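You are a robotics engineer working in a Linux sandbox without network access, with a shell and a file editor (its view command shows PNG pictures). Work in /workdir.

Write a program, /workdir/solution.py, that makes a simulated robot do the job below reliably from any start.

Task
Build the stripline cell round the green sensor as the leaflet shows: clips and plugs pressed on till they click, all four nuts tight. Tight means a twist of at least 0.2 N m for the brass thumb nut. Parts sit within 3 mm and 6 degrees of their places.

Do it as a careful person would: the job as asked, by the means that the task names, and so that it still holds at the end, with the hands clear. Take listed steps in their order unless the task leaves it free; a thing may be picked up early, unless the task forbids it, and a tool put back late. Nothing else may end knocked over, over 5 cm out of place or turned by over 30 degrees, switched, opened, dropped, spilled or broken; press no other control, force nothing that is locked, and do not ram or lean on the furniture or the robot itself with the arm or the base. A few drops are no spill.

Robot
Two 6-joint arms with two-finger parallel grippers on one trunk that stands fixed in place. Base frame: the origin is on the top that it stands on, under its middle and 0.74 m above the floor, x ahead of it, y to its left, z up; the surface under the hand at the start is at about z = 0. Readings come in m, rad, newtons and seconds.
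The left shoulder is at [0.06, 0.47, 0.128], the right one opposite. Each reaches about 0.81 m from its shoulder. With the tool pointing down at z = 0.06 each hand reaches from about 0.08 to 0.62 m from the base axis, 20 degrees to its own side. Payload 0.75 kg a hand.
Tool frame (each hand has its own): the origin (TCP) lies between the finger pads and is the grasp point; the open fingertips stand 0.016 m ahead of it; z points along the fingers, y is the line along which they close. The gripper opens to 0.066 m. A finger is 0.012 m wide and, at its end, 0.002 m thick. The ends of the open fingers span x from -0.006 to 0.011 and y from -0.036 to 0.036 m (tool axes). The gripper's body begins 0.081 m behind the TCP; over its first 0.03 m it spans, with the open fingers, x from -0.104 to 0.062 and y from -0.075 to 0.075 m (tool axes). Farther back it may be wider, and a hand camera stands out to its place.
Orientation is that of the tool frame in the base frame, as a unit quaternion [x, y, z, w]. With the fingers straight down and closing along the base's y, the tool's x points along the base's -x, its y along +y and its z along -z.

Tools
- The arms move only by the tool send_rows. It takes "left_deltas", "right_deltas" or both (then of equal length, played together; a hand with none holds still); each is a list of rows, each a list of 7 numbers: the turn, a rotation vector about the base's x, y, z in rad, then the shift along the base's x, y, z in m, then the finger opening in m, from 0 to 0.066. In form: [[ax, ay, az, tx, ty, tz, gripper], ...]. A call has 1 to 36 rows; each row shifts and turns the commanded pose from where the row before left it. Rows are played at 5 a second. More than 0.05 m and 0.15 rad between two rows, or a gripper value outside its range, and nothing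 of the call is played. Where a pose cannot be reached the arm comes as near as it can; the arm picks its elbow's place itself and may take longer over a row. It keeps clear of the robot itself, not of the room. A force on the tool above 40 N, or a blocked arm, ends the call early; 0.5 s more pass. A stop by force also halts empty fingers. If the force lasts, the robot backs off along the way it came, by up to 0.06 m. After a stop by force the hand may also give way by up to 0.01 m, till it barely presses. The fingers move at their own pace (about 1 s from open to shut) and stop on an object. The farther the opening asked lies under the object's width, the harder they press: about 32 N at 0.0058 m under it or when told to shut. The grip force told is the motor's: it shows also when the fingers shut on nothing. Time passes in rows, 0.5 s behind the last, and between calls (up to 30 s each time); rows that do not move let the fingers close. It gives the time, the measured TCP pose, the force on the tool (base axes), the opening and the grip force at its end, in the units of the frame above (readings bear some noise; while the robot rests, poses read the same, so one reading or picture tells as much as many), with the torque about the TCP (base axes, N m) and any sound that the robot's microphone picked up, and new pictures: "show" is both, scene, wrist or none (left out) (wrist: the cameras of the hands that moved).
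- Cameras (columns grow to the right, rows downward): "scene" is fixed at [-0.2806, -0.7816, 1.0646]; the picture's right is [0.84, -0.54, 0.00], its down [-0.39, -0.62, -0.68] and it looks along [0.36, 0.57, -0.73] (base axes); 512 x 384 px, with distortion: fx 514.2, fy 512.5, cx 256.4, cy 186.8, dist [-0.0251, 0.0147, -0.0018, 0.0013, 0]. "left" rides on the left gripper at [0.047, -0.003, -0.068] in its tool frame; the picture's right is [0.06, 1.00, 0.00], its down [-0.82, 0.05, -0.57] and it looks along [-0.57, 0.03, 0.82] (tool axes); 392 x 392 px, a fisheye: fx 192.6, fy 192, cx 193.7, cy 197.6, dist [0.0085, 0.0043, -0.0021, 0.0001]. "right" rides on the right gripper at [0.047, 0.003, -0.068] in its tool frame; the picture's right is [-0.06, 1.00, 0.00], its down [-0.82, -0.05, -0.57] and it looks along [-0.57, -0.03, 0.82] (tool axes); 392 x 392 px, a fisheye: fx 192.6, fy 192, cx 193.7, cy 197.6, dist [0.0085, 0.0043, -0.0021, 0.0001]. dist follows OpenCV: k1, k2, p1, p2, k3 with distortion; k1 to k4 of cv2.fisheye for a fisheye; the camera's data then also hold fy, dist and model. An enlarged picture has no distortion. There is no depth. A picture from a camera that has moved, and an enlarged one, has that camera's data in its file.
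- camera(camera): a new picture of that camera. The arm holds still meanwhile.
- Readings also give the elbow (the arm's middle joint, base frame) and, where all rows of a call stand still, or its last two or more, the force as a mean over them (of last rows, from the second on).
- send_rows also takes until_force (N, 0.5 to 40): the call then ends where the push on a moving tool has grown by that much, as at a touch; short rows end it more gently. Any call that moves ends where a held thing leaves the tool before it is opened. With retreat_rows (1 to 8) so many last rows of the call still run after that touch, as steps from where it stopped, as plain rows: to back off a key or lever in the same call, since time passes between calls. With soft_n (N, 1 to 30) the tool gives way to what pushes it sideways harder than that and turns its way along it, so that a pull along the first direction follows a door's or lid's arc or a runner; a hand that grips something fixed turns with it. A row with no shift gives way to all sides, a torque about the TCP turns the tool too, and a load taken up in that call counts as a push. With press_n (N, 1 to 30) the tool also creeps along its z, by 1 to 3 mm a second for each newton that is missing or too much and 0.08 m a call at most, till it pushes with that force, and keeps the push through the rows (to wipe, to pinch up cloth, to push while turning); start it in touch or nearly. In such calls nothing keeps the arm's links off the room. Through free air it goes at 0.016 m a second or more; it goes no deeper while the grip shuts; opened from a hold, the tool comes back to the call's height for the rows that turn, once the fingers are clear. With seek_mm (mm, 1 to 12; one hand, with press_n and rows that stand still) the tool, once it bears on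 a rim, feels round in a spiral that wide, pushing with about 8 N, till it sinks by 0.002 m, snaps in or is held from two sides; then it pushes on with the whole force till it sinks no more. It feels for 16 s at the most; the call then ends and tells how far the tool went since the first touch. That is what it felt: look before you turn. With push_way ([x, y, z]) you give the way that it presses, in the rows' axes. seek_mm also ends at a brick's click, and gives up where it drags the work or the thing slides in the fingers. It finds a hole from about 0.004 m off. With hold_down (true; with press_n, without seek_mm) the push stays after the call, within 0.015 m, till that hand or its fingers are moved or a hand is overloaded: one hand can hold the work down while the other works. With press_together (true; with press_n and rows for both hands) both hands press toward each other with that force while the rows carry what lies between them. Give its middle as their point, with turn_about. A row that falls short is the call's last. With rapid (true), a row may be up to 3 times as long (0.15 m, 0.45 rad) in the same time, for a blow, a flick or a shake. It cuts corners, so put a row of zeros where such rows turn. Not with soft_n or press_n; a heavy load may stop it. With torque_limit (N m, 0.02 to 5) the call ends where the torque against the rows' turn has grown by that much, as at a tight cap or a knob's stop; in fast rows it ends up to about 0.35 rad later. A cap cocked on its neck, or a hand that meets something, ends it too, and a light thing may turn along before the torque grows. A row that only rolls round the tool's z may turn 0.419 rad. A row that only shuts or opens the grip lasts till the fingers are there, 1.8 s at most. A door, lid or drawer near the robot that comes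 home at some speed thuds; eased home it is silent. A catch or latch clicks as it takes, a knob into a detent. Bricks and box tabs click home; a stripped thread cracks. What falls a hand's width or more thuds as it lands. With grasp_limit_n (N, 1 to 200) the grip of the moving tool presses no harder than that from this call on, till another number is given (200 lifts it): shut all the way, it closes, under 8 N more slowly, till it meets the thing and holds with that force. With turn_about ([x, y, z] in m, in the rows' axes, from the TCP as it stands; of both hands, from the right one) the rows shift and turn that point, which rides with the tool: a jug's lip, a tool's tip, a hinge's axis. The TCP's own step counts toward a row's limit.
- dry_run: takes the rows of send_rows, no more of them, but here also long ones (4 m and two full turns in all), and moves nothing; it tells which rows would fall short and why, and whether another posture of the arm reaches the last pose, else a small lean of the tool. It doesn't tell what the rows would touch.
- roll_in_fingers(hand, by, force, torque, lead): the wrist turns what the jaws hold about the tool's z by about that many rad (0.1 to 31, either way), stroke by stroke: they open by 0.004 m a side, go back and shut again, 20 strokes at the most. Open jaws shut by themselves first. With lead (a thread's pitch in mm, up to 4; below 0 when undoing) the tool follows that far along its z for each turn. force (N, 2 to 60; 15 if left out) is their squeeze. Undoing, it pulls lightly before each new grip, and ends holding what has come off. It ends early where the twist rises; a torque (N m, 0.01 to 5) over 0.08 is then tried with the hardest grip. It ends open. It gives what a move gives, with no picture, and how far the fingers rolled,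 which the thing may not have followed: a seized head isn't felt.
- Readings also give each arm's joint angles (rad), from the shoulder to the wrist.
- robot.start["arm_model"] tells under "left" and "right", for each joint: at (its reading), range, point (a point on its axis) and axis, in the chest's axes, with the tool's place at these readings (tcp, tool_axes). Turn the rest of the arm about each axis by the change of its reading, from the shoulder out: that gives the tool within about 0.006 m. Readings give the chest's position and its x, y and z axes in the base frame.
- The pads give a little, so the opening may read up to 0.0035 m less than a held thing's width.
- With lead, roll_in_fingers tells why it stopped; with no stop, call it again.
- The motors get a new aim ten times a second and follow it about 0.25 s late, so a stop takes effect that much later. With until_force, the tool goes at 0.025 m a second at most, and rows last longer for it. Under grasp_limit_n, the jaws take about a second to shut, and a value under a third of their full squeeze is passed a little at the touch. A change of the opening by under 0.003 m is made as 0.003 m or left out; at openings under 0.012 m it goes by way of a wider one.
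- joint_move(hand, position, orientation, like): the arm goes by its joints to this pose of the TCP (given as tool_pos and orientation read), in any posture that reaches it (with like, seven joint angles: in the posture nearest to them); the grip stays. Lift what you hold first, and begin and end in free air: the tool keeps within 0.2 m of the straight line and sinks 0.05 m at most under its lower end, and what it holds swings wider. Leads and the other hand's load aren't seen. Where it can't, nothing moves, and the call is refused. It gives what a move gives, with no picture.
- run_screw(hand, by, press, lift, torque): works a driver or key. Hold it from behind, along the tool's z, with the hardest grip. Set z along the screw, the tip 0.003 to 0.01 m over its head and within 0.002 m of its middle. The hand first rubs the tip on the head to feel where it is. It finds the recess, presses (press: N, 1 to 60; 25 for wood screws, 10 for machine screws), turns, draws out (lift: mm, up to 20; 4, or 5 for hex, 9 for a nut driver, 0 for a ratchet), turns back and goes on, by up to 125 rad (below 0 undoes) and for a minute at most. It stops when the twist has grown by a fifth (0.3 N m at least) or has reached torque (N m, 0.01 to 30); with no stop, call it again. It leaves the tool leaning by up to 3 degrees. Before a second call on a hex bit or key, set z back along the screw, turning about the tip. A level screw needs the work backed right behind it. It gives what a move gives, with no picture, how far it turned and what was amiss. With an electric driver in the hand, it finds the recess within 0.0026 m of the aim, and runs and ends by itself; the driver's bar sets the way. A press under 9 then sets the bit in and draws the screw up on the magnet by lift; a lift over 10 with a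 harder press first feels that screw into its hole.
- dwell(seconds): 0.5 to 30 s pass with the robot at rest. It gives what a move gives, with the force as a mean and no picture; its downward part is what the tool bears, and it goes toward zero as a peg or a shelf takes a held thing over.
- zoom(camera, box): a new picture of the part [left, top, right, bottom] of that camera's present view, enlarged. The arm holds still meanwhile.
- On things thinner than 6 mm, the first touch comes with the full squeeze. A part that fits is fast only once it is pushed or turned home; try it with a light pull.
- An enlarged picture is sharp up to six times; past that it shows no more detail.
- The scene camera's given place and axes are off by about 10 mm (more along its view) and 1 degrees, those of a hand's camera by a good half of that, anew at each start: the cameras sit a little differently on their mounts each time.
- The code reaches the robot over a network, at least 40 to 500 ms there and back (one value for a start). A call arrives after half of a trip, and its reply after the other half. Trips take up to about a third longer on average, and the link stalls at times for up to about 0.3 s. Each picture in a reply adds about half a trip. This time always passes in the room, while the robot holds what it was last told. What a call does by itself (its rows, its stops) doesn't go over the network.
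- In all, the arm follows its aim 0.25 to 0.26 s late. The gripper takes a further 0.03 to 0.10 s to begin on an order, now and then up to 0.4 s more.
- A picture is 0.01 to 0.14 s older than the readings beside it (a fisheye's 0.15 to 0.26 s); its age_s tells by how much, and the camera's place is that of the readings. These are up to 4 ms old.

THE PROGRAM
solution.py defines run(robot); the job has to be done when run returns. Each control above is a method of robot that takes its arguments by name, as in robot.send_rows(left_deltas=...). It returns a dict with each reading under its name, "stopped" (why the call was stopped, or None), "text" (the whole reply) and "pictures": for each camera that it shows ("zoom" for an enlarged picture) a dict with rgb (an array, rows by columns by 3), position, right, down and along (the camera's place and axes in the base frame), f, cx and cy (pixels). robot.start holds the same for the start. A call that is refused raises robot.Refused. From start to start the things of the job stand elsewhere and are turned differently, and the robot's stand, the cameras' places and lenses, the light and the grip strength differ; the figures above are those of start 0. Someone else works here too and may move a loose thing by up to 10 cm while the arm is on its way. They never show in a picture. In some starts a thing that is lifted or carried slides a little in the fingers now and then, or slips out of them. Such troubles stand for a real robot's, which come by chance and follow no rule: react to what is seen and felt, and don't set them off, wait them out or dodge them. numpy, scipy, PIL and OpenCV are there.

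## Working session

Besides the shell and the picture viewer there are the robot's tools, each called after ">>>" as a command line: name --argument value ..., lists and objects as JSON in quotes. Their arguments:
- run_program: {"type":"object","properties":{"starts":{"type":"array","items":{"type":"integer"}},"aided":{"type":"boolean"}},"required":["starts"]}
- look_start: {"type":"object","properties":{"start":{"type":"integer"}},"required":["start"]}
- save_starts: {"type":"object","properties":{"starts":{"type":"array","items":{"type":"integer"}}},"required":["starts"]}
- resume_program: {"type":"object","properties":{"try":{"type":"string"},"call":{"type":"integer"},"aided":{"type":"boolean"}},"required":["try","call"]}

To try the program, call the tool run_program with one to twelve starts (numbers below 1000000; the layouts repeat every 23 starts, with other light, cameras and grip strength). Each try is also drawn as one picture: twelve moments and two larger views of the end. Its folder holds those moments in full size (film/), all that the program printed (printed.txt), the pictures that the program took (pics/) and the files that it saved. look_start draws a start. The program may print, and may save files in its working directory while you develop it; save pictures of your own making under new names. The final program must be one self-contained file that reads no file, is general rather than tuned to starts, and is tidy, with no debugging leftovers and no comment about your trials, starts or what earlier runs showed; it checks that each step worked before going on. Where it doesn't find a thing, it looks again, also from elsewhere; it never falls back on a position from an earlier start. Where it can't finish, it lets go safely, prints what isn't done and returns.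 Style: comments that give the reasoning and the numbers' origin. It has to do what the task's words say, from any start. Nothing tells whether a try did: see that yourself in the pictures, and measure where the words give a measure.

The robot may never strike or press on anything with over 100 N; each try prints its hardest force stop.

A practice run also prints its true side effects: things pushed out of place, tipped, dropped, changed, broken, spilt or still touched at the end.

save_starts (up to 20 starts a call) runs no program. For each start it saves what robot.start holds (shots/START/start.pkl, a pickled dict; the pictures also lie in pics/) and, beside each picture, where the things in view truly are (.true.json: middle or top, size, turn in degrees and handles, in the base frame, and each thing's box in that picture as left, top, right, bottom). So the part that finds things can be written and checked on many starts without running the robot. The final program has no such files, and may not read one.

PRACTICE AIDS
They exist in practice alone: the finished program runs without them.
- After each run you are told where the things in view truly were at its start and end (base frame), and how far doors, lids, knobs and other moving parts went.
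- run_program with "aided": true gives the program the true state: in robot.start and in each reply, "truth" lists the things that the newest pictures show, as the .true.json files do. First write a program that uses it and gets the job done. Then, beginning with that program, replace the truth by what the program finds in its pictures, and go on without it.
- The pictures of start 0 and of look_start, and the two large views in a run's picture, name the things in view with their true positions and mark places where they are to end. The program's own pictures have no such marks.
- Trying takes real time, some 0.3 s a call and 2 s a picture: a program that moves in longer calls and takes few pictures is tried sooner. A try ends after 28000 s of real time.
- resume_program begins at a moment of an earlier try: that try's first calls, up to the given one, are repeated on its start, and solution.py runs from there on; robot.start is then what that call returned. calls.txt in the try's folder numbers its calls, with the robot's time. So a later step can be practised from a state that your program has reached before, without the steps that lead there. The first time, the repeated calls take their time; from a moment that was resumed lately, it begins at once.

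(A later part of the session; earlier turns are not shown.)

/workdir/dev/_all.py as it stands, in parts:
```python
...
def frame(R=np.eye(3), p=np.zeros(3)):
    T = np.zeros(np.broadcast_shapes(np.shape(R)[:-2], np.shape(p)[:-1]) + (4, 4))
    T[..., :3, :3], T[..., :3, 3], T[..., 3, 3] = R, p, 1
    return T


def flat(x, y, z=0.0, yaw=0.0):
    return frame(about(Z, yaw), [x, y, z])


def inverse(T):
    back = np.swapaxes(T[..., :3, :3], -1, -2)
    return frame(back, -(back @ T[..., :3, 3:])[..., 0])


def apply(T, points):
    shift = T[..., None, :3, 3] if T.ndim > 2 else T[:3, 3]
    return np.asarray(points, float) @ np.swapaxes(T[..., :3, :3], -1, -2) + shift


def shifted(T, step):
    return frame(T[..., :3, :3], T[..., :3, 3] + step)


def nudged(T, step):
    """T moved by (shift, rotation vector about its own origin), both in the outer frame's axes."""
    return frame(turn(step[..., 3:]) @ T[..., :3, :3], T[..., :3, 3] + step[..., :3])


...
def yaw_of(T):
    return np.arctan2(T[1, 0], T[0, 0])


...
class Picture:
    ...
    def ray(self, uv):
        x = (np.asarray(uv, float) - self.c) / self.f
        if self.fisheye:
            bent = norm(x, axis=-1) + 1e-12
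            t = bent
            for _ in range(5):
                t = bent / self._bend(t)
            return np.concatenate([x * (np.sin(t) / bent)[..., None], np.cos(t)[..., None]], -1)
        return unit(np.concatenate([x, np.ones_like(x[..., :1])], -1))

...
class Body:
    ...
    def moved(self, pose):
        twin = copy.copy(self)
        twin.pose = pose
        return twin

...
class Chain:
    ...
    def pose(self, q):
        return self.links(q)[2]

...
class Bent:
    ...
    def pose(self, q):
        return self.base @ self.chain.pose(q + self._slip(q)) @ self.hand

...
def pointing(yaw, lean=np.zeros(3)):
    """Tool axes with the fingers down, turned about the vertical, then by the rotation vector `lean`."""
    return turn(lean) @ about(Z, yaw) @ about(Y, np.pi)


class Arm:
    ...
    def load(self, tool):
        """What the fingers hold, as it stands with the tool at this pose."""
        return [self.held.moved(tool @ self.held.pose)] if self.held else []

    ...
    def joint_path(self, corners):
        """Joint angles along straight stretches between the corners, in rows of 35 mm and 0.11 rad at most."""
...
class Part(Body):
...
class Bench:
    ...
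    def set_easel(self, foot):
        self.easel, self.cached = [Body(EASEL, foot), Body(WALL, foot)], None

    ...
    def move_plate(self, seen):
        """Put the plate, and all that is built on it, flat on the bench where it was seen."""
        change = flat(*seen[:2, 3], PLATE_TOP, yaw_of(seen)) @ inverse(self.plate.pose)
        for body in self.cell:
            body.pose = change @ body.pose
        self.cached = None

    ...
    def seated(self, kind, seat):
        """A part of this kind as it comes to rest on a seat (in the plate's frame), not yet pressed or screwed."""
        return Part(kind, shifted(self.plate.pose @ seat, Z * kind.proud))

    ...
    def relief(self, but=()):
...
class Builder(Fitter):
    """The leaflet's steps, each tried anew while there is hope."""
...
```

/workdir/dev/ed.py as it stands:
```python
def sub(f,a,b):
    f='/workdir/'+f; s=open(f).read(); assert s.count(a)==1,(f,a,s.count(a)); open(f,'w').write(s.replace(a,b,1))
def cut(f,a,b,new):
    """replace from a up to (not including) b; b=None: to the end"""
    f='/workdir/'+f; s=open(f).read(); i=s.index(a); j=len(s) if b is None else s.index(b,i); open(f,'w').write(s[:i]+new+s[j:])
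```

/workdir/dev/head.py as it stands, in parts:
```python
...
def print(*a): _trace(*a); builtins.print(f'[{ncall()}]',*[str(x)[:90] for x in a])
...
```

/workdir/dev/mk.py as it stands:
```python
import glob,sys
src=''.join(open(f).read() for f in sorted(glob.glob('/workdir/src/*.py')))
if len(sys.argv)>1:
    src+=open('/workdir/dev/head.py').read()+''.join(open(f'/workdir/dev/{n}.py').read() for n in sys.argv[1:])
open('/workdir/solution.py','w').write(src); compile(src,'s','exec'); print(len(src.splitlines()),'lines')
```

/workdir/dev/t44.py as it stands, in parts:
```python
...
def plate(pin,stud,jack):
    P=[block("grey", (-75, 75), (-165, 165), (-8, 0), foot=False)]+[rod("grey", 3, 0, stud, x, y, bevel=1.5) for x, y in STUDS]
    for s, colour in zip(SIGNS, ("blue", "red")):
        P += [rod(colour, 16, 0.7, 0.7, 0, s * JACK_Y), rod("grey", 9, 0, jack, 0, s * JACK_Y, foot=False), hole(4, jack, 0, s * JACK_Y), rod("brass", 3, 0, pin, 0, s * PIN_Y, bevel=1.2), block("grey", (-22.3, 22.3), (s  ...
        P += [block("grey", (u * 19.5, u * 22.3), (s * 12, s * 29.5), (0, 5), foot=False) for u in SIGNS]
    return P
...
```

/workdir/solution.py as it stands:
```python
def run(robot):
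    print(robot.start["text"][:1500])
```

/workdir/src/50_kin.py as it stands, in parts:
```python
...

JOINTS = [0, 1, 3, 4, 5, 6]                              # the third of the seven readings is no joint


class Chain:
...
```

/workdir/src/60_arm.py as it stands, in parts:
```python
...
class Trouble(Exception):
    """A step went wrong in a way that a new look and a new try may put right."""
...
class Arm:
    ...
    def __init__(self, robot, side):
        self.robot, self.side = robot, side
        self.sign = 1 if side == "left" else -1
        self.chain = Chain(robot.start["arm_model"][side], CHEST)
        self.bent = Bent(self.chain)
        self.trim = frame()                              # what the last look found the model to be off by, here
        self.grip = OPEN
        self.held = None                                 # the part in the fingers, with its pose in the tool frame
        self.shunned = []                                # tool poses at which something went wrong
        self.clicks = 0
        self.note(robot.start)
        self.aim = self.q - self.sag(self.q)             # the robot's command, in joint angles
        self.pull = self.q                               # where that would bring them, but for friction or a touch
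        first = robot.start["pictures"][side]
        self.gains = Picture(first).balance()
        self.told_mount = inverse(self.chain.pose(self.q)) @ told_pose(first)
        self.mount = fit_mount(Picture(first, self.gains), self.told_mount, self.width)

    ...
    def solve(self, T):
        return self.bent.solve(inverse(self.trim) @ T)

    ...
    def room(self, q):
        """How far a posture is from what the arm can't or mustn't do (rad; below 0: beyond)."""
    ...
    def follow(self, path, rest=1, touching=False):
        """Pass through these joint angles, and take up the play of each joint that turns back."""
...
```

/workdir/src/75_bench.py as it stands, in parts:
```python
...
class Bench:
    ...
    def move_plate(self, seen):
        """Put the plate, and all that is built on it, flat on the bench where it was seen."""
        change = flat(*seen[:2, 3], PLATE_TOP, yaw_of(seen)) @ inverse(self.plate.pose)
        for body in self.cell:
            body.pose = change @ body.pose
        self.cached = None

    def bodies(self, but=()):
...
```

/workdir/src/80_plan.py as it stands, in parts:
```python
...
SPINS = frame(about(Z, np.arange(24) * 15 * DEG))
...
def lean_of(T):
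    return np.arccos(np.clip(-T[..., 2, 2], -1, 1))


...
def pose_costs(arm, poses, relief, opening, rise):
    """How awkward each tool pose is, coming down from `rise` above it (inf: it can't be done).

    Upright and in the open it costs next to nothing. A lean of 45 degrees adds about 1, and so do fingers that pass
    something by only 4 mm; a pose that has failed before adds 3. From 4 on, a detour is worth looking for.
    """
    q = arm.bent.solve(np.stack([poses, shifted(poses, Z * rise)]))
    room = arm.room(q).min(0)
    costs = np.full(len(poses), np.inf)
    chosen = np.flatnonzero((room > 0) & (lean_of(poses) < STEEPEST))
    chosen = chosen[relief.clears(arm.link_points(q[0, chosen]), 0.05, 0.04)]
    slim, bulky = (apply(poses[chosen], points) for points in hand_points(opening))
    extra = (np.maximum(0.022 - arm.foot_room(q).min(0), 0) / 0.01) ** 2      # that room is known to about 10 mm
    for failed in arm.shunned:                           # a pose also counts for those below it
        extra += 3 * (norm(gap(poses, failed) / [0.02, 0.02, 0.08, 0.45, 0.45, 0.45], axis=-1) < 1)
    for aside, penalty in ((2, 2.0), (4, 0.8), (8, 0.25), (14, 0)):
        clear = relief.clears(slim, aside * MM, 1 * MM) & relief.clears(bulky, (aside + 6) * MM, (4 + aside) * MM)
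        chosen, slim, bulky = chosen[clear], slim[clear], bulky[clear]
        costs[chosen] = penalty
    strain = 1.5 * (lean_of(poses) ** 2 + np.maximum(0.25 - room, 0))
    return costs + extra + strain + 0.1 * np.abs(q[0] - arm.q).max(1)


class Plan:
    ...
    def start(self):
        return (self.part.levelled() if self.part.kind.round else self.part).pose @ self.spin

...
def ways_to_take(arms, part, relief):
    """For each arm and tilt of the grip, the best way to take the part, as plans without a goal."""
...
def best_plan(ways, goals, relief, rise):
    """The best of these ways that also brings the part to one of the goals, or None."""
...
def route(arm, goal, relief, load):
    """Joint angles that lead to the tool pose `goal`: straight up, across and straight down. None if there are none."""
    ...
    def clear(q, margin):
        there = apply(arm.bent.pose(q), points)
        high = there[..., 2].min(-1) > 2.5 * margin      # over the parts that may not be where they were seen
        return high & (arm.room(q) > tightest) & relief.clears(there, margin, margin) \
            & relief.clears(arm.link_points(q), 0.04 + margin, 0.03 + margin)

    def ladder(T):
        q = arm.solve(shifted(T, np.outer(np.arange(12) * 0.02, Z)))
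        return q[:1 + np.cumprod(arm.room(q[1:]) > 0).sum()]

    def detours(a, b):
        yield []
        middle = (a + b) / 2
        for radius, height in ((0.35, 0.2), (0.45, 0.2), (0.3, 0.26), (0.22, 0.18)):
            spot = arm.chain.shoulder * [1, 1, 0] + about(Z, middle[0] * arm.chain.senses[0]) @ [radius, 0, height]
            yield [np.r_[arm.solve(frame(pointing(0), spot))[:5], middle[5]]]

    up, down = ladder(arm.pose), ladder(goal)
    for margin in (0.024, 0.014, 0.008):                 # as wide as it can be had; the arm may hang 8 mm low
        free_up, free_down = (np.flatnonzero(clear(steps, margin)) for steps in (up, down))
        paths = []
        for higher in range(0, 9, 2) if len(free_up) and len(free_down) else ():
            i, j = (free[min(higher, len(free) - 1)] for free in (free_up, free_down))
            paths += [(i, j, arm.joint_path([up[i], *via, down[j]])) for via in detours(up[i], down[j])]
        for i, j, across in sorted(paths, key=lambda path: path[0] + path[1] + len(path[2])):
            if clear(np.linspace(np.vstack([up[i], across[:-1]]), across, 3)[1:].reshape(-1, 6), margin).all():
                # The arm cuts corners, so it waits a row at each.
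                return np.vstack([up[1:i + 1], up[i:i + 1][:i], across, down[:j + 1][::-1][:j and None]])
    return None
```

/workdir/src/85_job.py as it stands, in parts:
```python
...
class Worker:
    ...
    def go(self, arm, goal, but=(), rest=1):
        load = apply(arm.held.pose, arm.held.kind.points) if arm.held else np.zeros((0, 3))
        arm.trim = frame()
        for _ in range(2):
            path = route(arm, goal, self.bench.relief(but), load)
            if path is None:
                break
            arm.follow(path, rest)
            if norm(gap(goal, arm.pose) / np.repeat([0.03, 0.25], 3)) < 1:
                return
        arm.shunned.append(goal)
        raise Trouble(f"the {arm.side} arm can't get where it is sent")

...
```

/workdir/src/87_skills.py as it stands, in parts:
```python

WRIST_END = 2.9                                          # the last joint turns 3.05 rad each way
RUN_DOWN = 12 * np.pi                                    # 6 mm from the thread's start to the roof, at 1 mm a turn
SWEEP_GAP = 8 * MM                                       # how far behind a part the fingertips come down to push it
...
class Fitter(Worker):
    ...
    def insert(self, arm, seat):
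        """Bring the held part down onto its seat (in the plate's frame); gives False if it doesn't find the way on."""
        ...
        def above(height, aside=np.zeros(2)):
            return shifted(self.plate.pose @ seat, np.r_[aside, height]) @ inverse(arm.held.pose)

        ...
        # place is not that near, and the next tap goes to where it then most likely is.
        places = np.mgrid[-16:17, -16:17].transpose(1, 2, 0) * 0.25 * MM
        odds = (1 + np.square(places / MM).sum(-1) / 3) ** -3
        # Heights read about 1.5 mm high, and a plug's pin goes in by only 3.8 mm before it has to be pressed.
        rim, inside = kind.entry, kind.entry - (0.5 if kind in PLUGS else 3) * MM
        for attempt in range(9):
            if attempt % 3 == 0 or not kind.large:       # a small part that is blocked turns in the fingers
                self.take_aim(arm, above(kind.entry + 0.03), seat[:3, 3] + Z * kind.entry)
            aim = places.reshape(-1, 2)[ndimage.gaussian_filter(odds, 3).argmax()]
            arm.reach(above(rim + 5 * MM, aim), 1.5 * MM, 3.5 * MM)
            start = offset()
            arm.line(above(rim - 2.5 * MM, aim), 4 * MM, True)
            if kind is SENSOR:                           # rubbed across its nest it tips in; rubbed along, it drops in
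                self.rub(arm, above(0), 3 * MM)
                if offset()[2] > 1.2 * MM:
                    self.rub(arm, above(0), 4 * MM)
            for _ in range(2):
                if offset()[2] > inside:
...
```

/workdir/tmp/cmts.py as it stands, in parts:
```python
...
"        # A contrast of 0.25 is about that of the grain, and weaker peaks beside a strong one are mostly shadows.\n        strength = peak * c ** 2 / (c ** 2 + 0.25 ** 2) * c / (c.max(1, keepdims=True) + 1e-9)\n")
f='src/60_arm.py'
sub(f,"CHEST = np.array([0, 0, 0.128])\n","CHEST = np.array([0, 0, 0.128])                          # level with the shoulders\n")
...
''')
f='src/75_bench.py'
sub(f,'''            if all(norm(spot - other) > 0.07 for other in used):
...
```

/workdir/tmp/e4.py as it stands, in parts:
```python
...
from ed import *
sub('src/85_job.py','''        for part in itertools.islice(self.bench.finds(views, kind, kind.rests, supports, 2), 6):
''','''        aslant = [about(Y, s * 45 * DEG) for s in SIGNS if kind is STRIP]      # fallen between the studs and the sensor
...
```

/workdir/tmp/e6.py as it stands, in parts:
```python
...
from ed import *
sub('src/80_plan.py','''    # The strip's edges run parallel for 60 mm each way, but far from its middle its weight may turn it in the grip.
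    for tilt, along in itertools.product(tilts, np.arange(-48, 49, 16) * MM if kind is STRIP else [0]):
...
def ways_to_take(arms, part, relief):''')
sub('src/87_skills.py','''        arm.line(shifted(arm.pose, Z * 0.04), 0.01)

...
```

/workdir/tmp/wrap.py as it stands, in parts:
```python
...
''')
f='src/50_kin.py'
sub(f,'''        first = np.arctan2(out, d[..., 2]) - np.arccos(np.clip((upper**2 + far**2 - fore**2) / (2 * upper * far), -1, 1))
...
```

```bash
cd /workdir && grep -n "def told_pose" -A6 src/*.py; sed -n 96,140p src/65_calib.py; python - <<'E'
import sys; sys.path.insert(0,'dev')
from ed import *
sub('src/75_bench.py','''        change = flat(*seen[:2, 3], PLATE_TOP, yaw_of(seen)) @ inverse(self.plate.pose)
        for body in self.cell:
            body.pose = change @ body.pose
        self.cached = None
''','''        pose = flat(*seen[:2, 3], PLATE_TOP, yaw_of(seen))
        for part in self.built:
            part.pose = pose @ inverse(self.plate.pose) @ part.pose
        self.plate.pose, self.cached = pose, None        # set outright: by that product its rounding would double
''')
sub('src/87_skills.py','''WRIST_END = 2.9                                          # the last joint turns 3.05 rad each way
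''','')
sub('src/50_kin.py','''JOINTS = [0, 1, 3, 4, 5, 6]                              # the third of the seven readings is no joint
''','''JOINTS = [0, 1, 3, 4, 5, 6]                              # the third of the seven readings is no joint
WRIST_END = 2.9                                          # the last one is stopped at 2.97, and may read 0.07 off
''')
sub('src/80_plan.py','''    room = arm.room(q).min(0)
''','''    room = np.minimum(arm.room(q), WRIST_END - np.abs(q[..., 5])).min(0)
''')
sub('src/80_plan.py','''    strain = 1.5 * (lean_of(poses) ** 2 + np.maximum(0.25 - room, 0))
''','''    strain = 1.5 * lean_of(poses) ** 2 + np.maximum(1 - room / 0.25, 0) ** 2
''')
sub('src/80_plan.py','''    Upright and in the open it costs next to nothing. A lean of 45 degrees adds about 1, and so do fingers that pass
    something by only 4 mm; a pose that has failed before adds 3. From 4 on, a detour is worth looking for.
''','''    Upright and in the open it costs next to nothing. A lean of 45 degrees adds about 1, and so do an arm at the end
    of its reach and fingers that pass something by only 4 mm; a pose that has failed before adds 3. From 4 on,
    a detour is worth looking for.
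''')
sub('src/80_plan.py','''    up, down = ladder(arm.pose), ladder(goal)
''','''    up, down = ladder(arm.pose), ladder(goal)
    if not clear(up, 0.008).any():                       # hemmed in, or stretched out: back off the way it came
        up = np.vstack([arm.q, arm.trail[::-1]])
''')
sub('src/60_arm.py','''        self.pull = self.q                               # where that would bring them, but for friction or a touch
''','''        self.pull = self.q                               # where that would bring them, but for friction or a touch
        self.trail = self.q[None]                        # its last way through free air
''')
sub('src/85_job.py','''            arm.follow(path, rest)
''','''            arm.trail = path
            arm.follow(path, rest)
''')
sub('src/87_skills.py','''            aim = places.reshape(-1, 2)[ndimage.gaussian_filter(odds, 3).argmax()]
''','''            if arm.room(arm.solve(above(rim + 0.012))) < -0.05:
                raise Trouble(f"the seat is out of reach as the {kind.name} now sits in the fingers")
            aim = places.reshape(-1, 2)[ndimage.gaussian_filter(odds, 3).argmax()]
''')
E
```

```text
src/20_cam.py:22:def told_pose(data):
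src/20_cam.py-23-    """Where a picture's data say that its camera was."""
src/20_cam.py-24-    u, _, vt = np.linalg.svd(np.array([data["right"], data["down"], data["along"]], float).T)
src/20_cam.py-25-    return frame(u @ vt, data["position"])
src/20_cam.py-26-
src/20_cam.py-27-
src/20_cam.py-28-class Picture:
            break
    return best


class Calibration:
    """All sightings of the plate so far, and the arms' errors and the plate's pose that explain them best."""
    SCATTER = np.diag(np.r_[[0.3 * MM] * 3, [0.0015] * 3] ** 2)      # what the arm model leaves unexplained

    def __init__(self, arms, plate):
        self.arms, self.plate, self.sightings = arms, plate, {arm: [] for arm in arms}

    def add(self, arm, q, camera, info):
        spread = np.linalg.inv(info + certainty([0.05] * 3, [0.3] * 3)) + self.SCATTER
        self.sightings[arm].append((q, inverse(self.plate.pose) @ camera, np.linalg.cholesky(np.linalg.inv(spread)).T))

    def solve(self):
        n = len(Bent.SIGMAS)
        x = np.concatenate([self.plate.at[:2], [yaw_of(self.plate.pose)]] + [arm.bent.errors for arm in self.arms])
        prior = certainty([1.0] * 3, *[Bent.SIGMAS] * len(self.arms))
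        mean = np.r_[x[:3], np.zeros(len(x) - 3)]
        for rounds in range(4):
            info, pull = prior.copy(), prior @ (mean - x)
            for k, arm in enumerate(self.arms):
                if not self.sightings[arm]:
                    continue
                q, seen, whiten = map(np.array, zip(*self.sightings[arm]))

                def misses(v):
                    miss = gap(Bent(arm.chain, v[3:]).pose(q) @ arm.mount, flat(v[0], v[1], PLATE_TOP, v[2]) @ seen)
                    return (whiten @ miss[..., None])[..., 0]
                own = np.r_[0:3, 3 + k * n:3 + (k + 1) * n]
                miss, J = derivative(misses, x[own])
                # Once the fit is near, a view that is far off the others (over 4 sigma in all) counts for less.
                weight = 1 / np.maximum(1, norm(miss, axis=1) / 4) if rounds > 1 else np.ones(len(miss))
                info[np.ix_(own, own)] += np.einsum("v,vij,vik->jk", weight, J, J)
                pull[own] -= np.einsum("v,vij,vi->j", weight, J, miss)
            x = x + np.linalg.solve(info, pull)
        self.plate.pose = flat(x[0], x[1], PLATE_TOP, x[2])
        for k, arm in enumerate(self.arms):
            arm.bent = Bent(arm.chain, x[3 + k * n:3 + (k + 1) * n])
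```

```bash
cd /workdir && python - <<'E'
import sys; sys.path.insert(0,'dev')
from ed import *
sub('src/80_plan.py','''        up = np.vstack([arm.q, arm.trail[::-1]])
''','''        up = arm.joint_path([arm.q, arm.q, *arm.trail[::-1]])
''')
E
python dev/mk.py && python dev/lint.py; grep -nE '^.{121,}$' src/*.py
cat > dev/t100.py <<'E'
import sys,pickle; sys.path.insert(0,'.')
import numpy as np
from solution import *
np.set_printoptions(precision=3,suppress=True,linewidth=150)
class R: pass
r=R(); r.start=pickle.load(open('shots/115/start.pkl','rb')); r.Refused=KeyError
W=Builder(r); a=W.arms[0]
W.bench.floor[:]=0; W.bench.move_plate(flat(.285,-.02,0,0)); W.bench.set_easel(W.plate.pose@flat(.29,0,-PLATE_TOP))
g=np.random.default_rng(0)
W.bench.built.append(W.bench.seated(STRIP,STRIP.seats[0]))
for i in range(500): W.bench.move_plate(flat(.285,-.02,0,g.normal()*.002))
print('scale',[np.abs(b.pose[:3,:3]@b.pose[:3,:3].T-np.eye(3)).max() for b in W.bench.cell],gap(W.bench.built[0].pose,W.plate.pose@STRIP.seats[0]))
a.q=np.array([1.251,0.869,0.389,0.084,1.806,2.899]); a.width=a.grip=.0163
T=a.pose; pil=Part(PILLAR,flat(.225,-.072,0)); pil=pil.moved(shifted(pil.pose,Z*(0.095-pil.bottom)))
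a.held=pil.moved(inverse(T)@pil.pose); load=apply(a.held.pose,PILLAR.points)
park=frame(pointing(0),[.38,.44,.24])
a.trail=a.q[None]; print('no trail',route(a,park,W.bench.relief(),load))
aim=nudged(T,np.r_[0,0,.035,-.15,-.04,0]); print(a.room(a.solve(aim)))
a.trail=a.joint_path([a.solve(shifted(aim,Z*-.015)),a.solve(aim)])
p=route(a,park,W.bench.relief(),load); print(len(p)); print(a.bent.pose(p)[:6,:3,3],a.bent.pose(p[-1])[:3,3])
a.held=None
for y in (.25,):
    pil=Part(PILLAR,flat(.33,y,0)); pil=pil.moved(shifted(pil.pose,Z*(0.008-pil.bottom)))
    rel=W.bench.relief(); ways=ways_to_take(W.arms,pil,rel)
    for s in PILLAR.seats:
        pl=best_plan(ways,W.plate.pose@s@SPINS,rel,PILLAR.entry+.03)
        top=shifted(pl.goal@pl.grip,Z*(PILLAR.entry+.03)); q=pl.arm.solve(top)
        print(s[:2,3],pl.arm.side,round(pl.cost,2),round(lean_of(top)/DEG),q,pl.arm.room(q))
E
python dev/t100.py; sed -i 's/from solution import/sys.path.insert(0,"tmp"); from clean_069 import/; s/range(500)/range(5)/' dev/t100.py; cp dev/t100.py tmp/t100old.py; sed -i 's/sys.path.insert(0,"tmp"); from clean_069 import/from solution import/; s/range(5)/range(500)/' dev/t100.py; sed -i '/^a.trail/d;/^p=route/d' tmp/t100old.py; echo OLD; python tmp/t100old.py | tail -4
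```

```text
2578 lines
unused def run
unused arg edges eye
unused arg edges step
long Counter()
scale [np.float64(1.2342925848528143e-20), np.float64(3.419486915845482e-14)] [ 0. -0. -0.  0.  0.  0.]
no trail None
0.1465623677231627
22
[[ 0.224 -0.076  0.188]
 [ 0.223 -0.075  0.205]
 [ 0.223 -0.075  0.205]
 [ 0.248 -0.051  0.209]
 [ 0.269 -0.025  0.212]
 [ 0.289  0.003  0.215]] [0.38 0.44 0.24]
[0.056 0.052] left 0.49 0 [ 0.997  0.628  0.731 -0.     1.782  2.569] 0.2350798081797852
[-0.056  0.052] left 0.51 0 [ 1.197  0.388  1.131 -0.     1.623  1.983] 0.5462132668462043
[ 0.056 -0.052] left 1.34 30 [0.996 0.598 0.884 0.293 1.222 2.529] 0.38775418023797986
[-0.056 -0.052] left 0.86 20 [1.162 0.625 0.783 0.278 1.521 2.226] 0.287223959827587
OLD
[0.056 0.052] left 0.51 0 [ 0.997  0.629  0.73  -0.     1.783  2.567] 0.2335513562950125
[-0.056  0.052] left 0.51 0 [ 1.197  0.388  1.131 -0.     1.623  1.981] 0.5463376694745459
[ 0.056 -0.052] left 1.13 20 [1.063 0.749 0.559 0.084 1.494 2.902] 0.06316522589430723
[-0.056 -0.052] left 0.79 10 [1.246 0.708 0.601 0.056 1.667 2.826] 0.1048068768687736
```

```bash
cd /workdir
python dev/mk.py spies
```

```text
2709 lines
```

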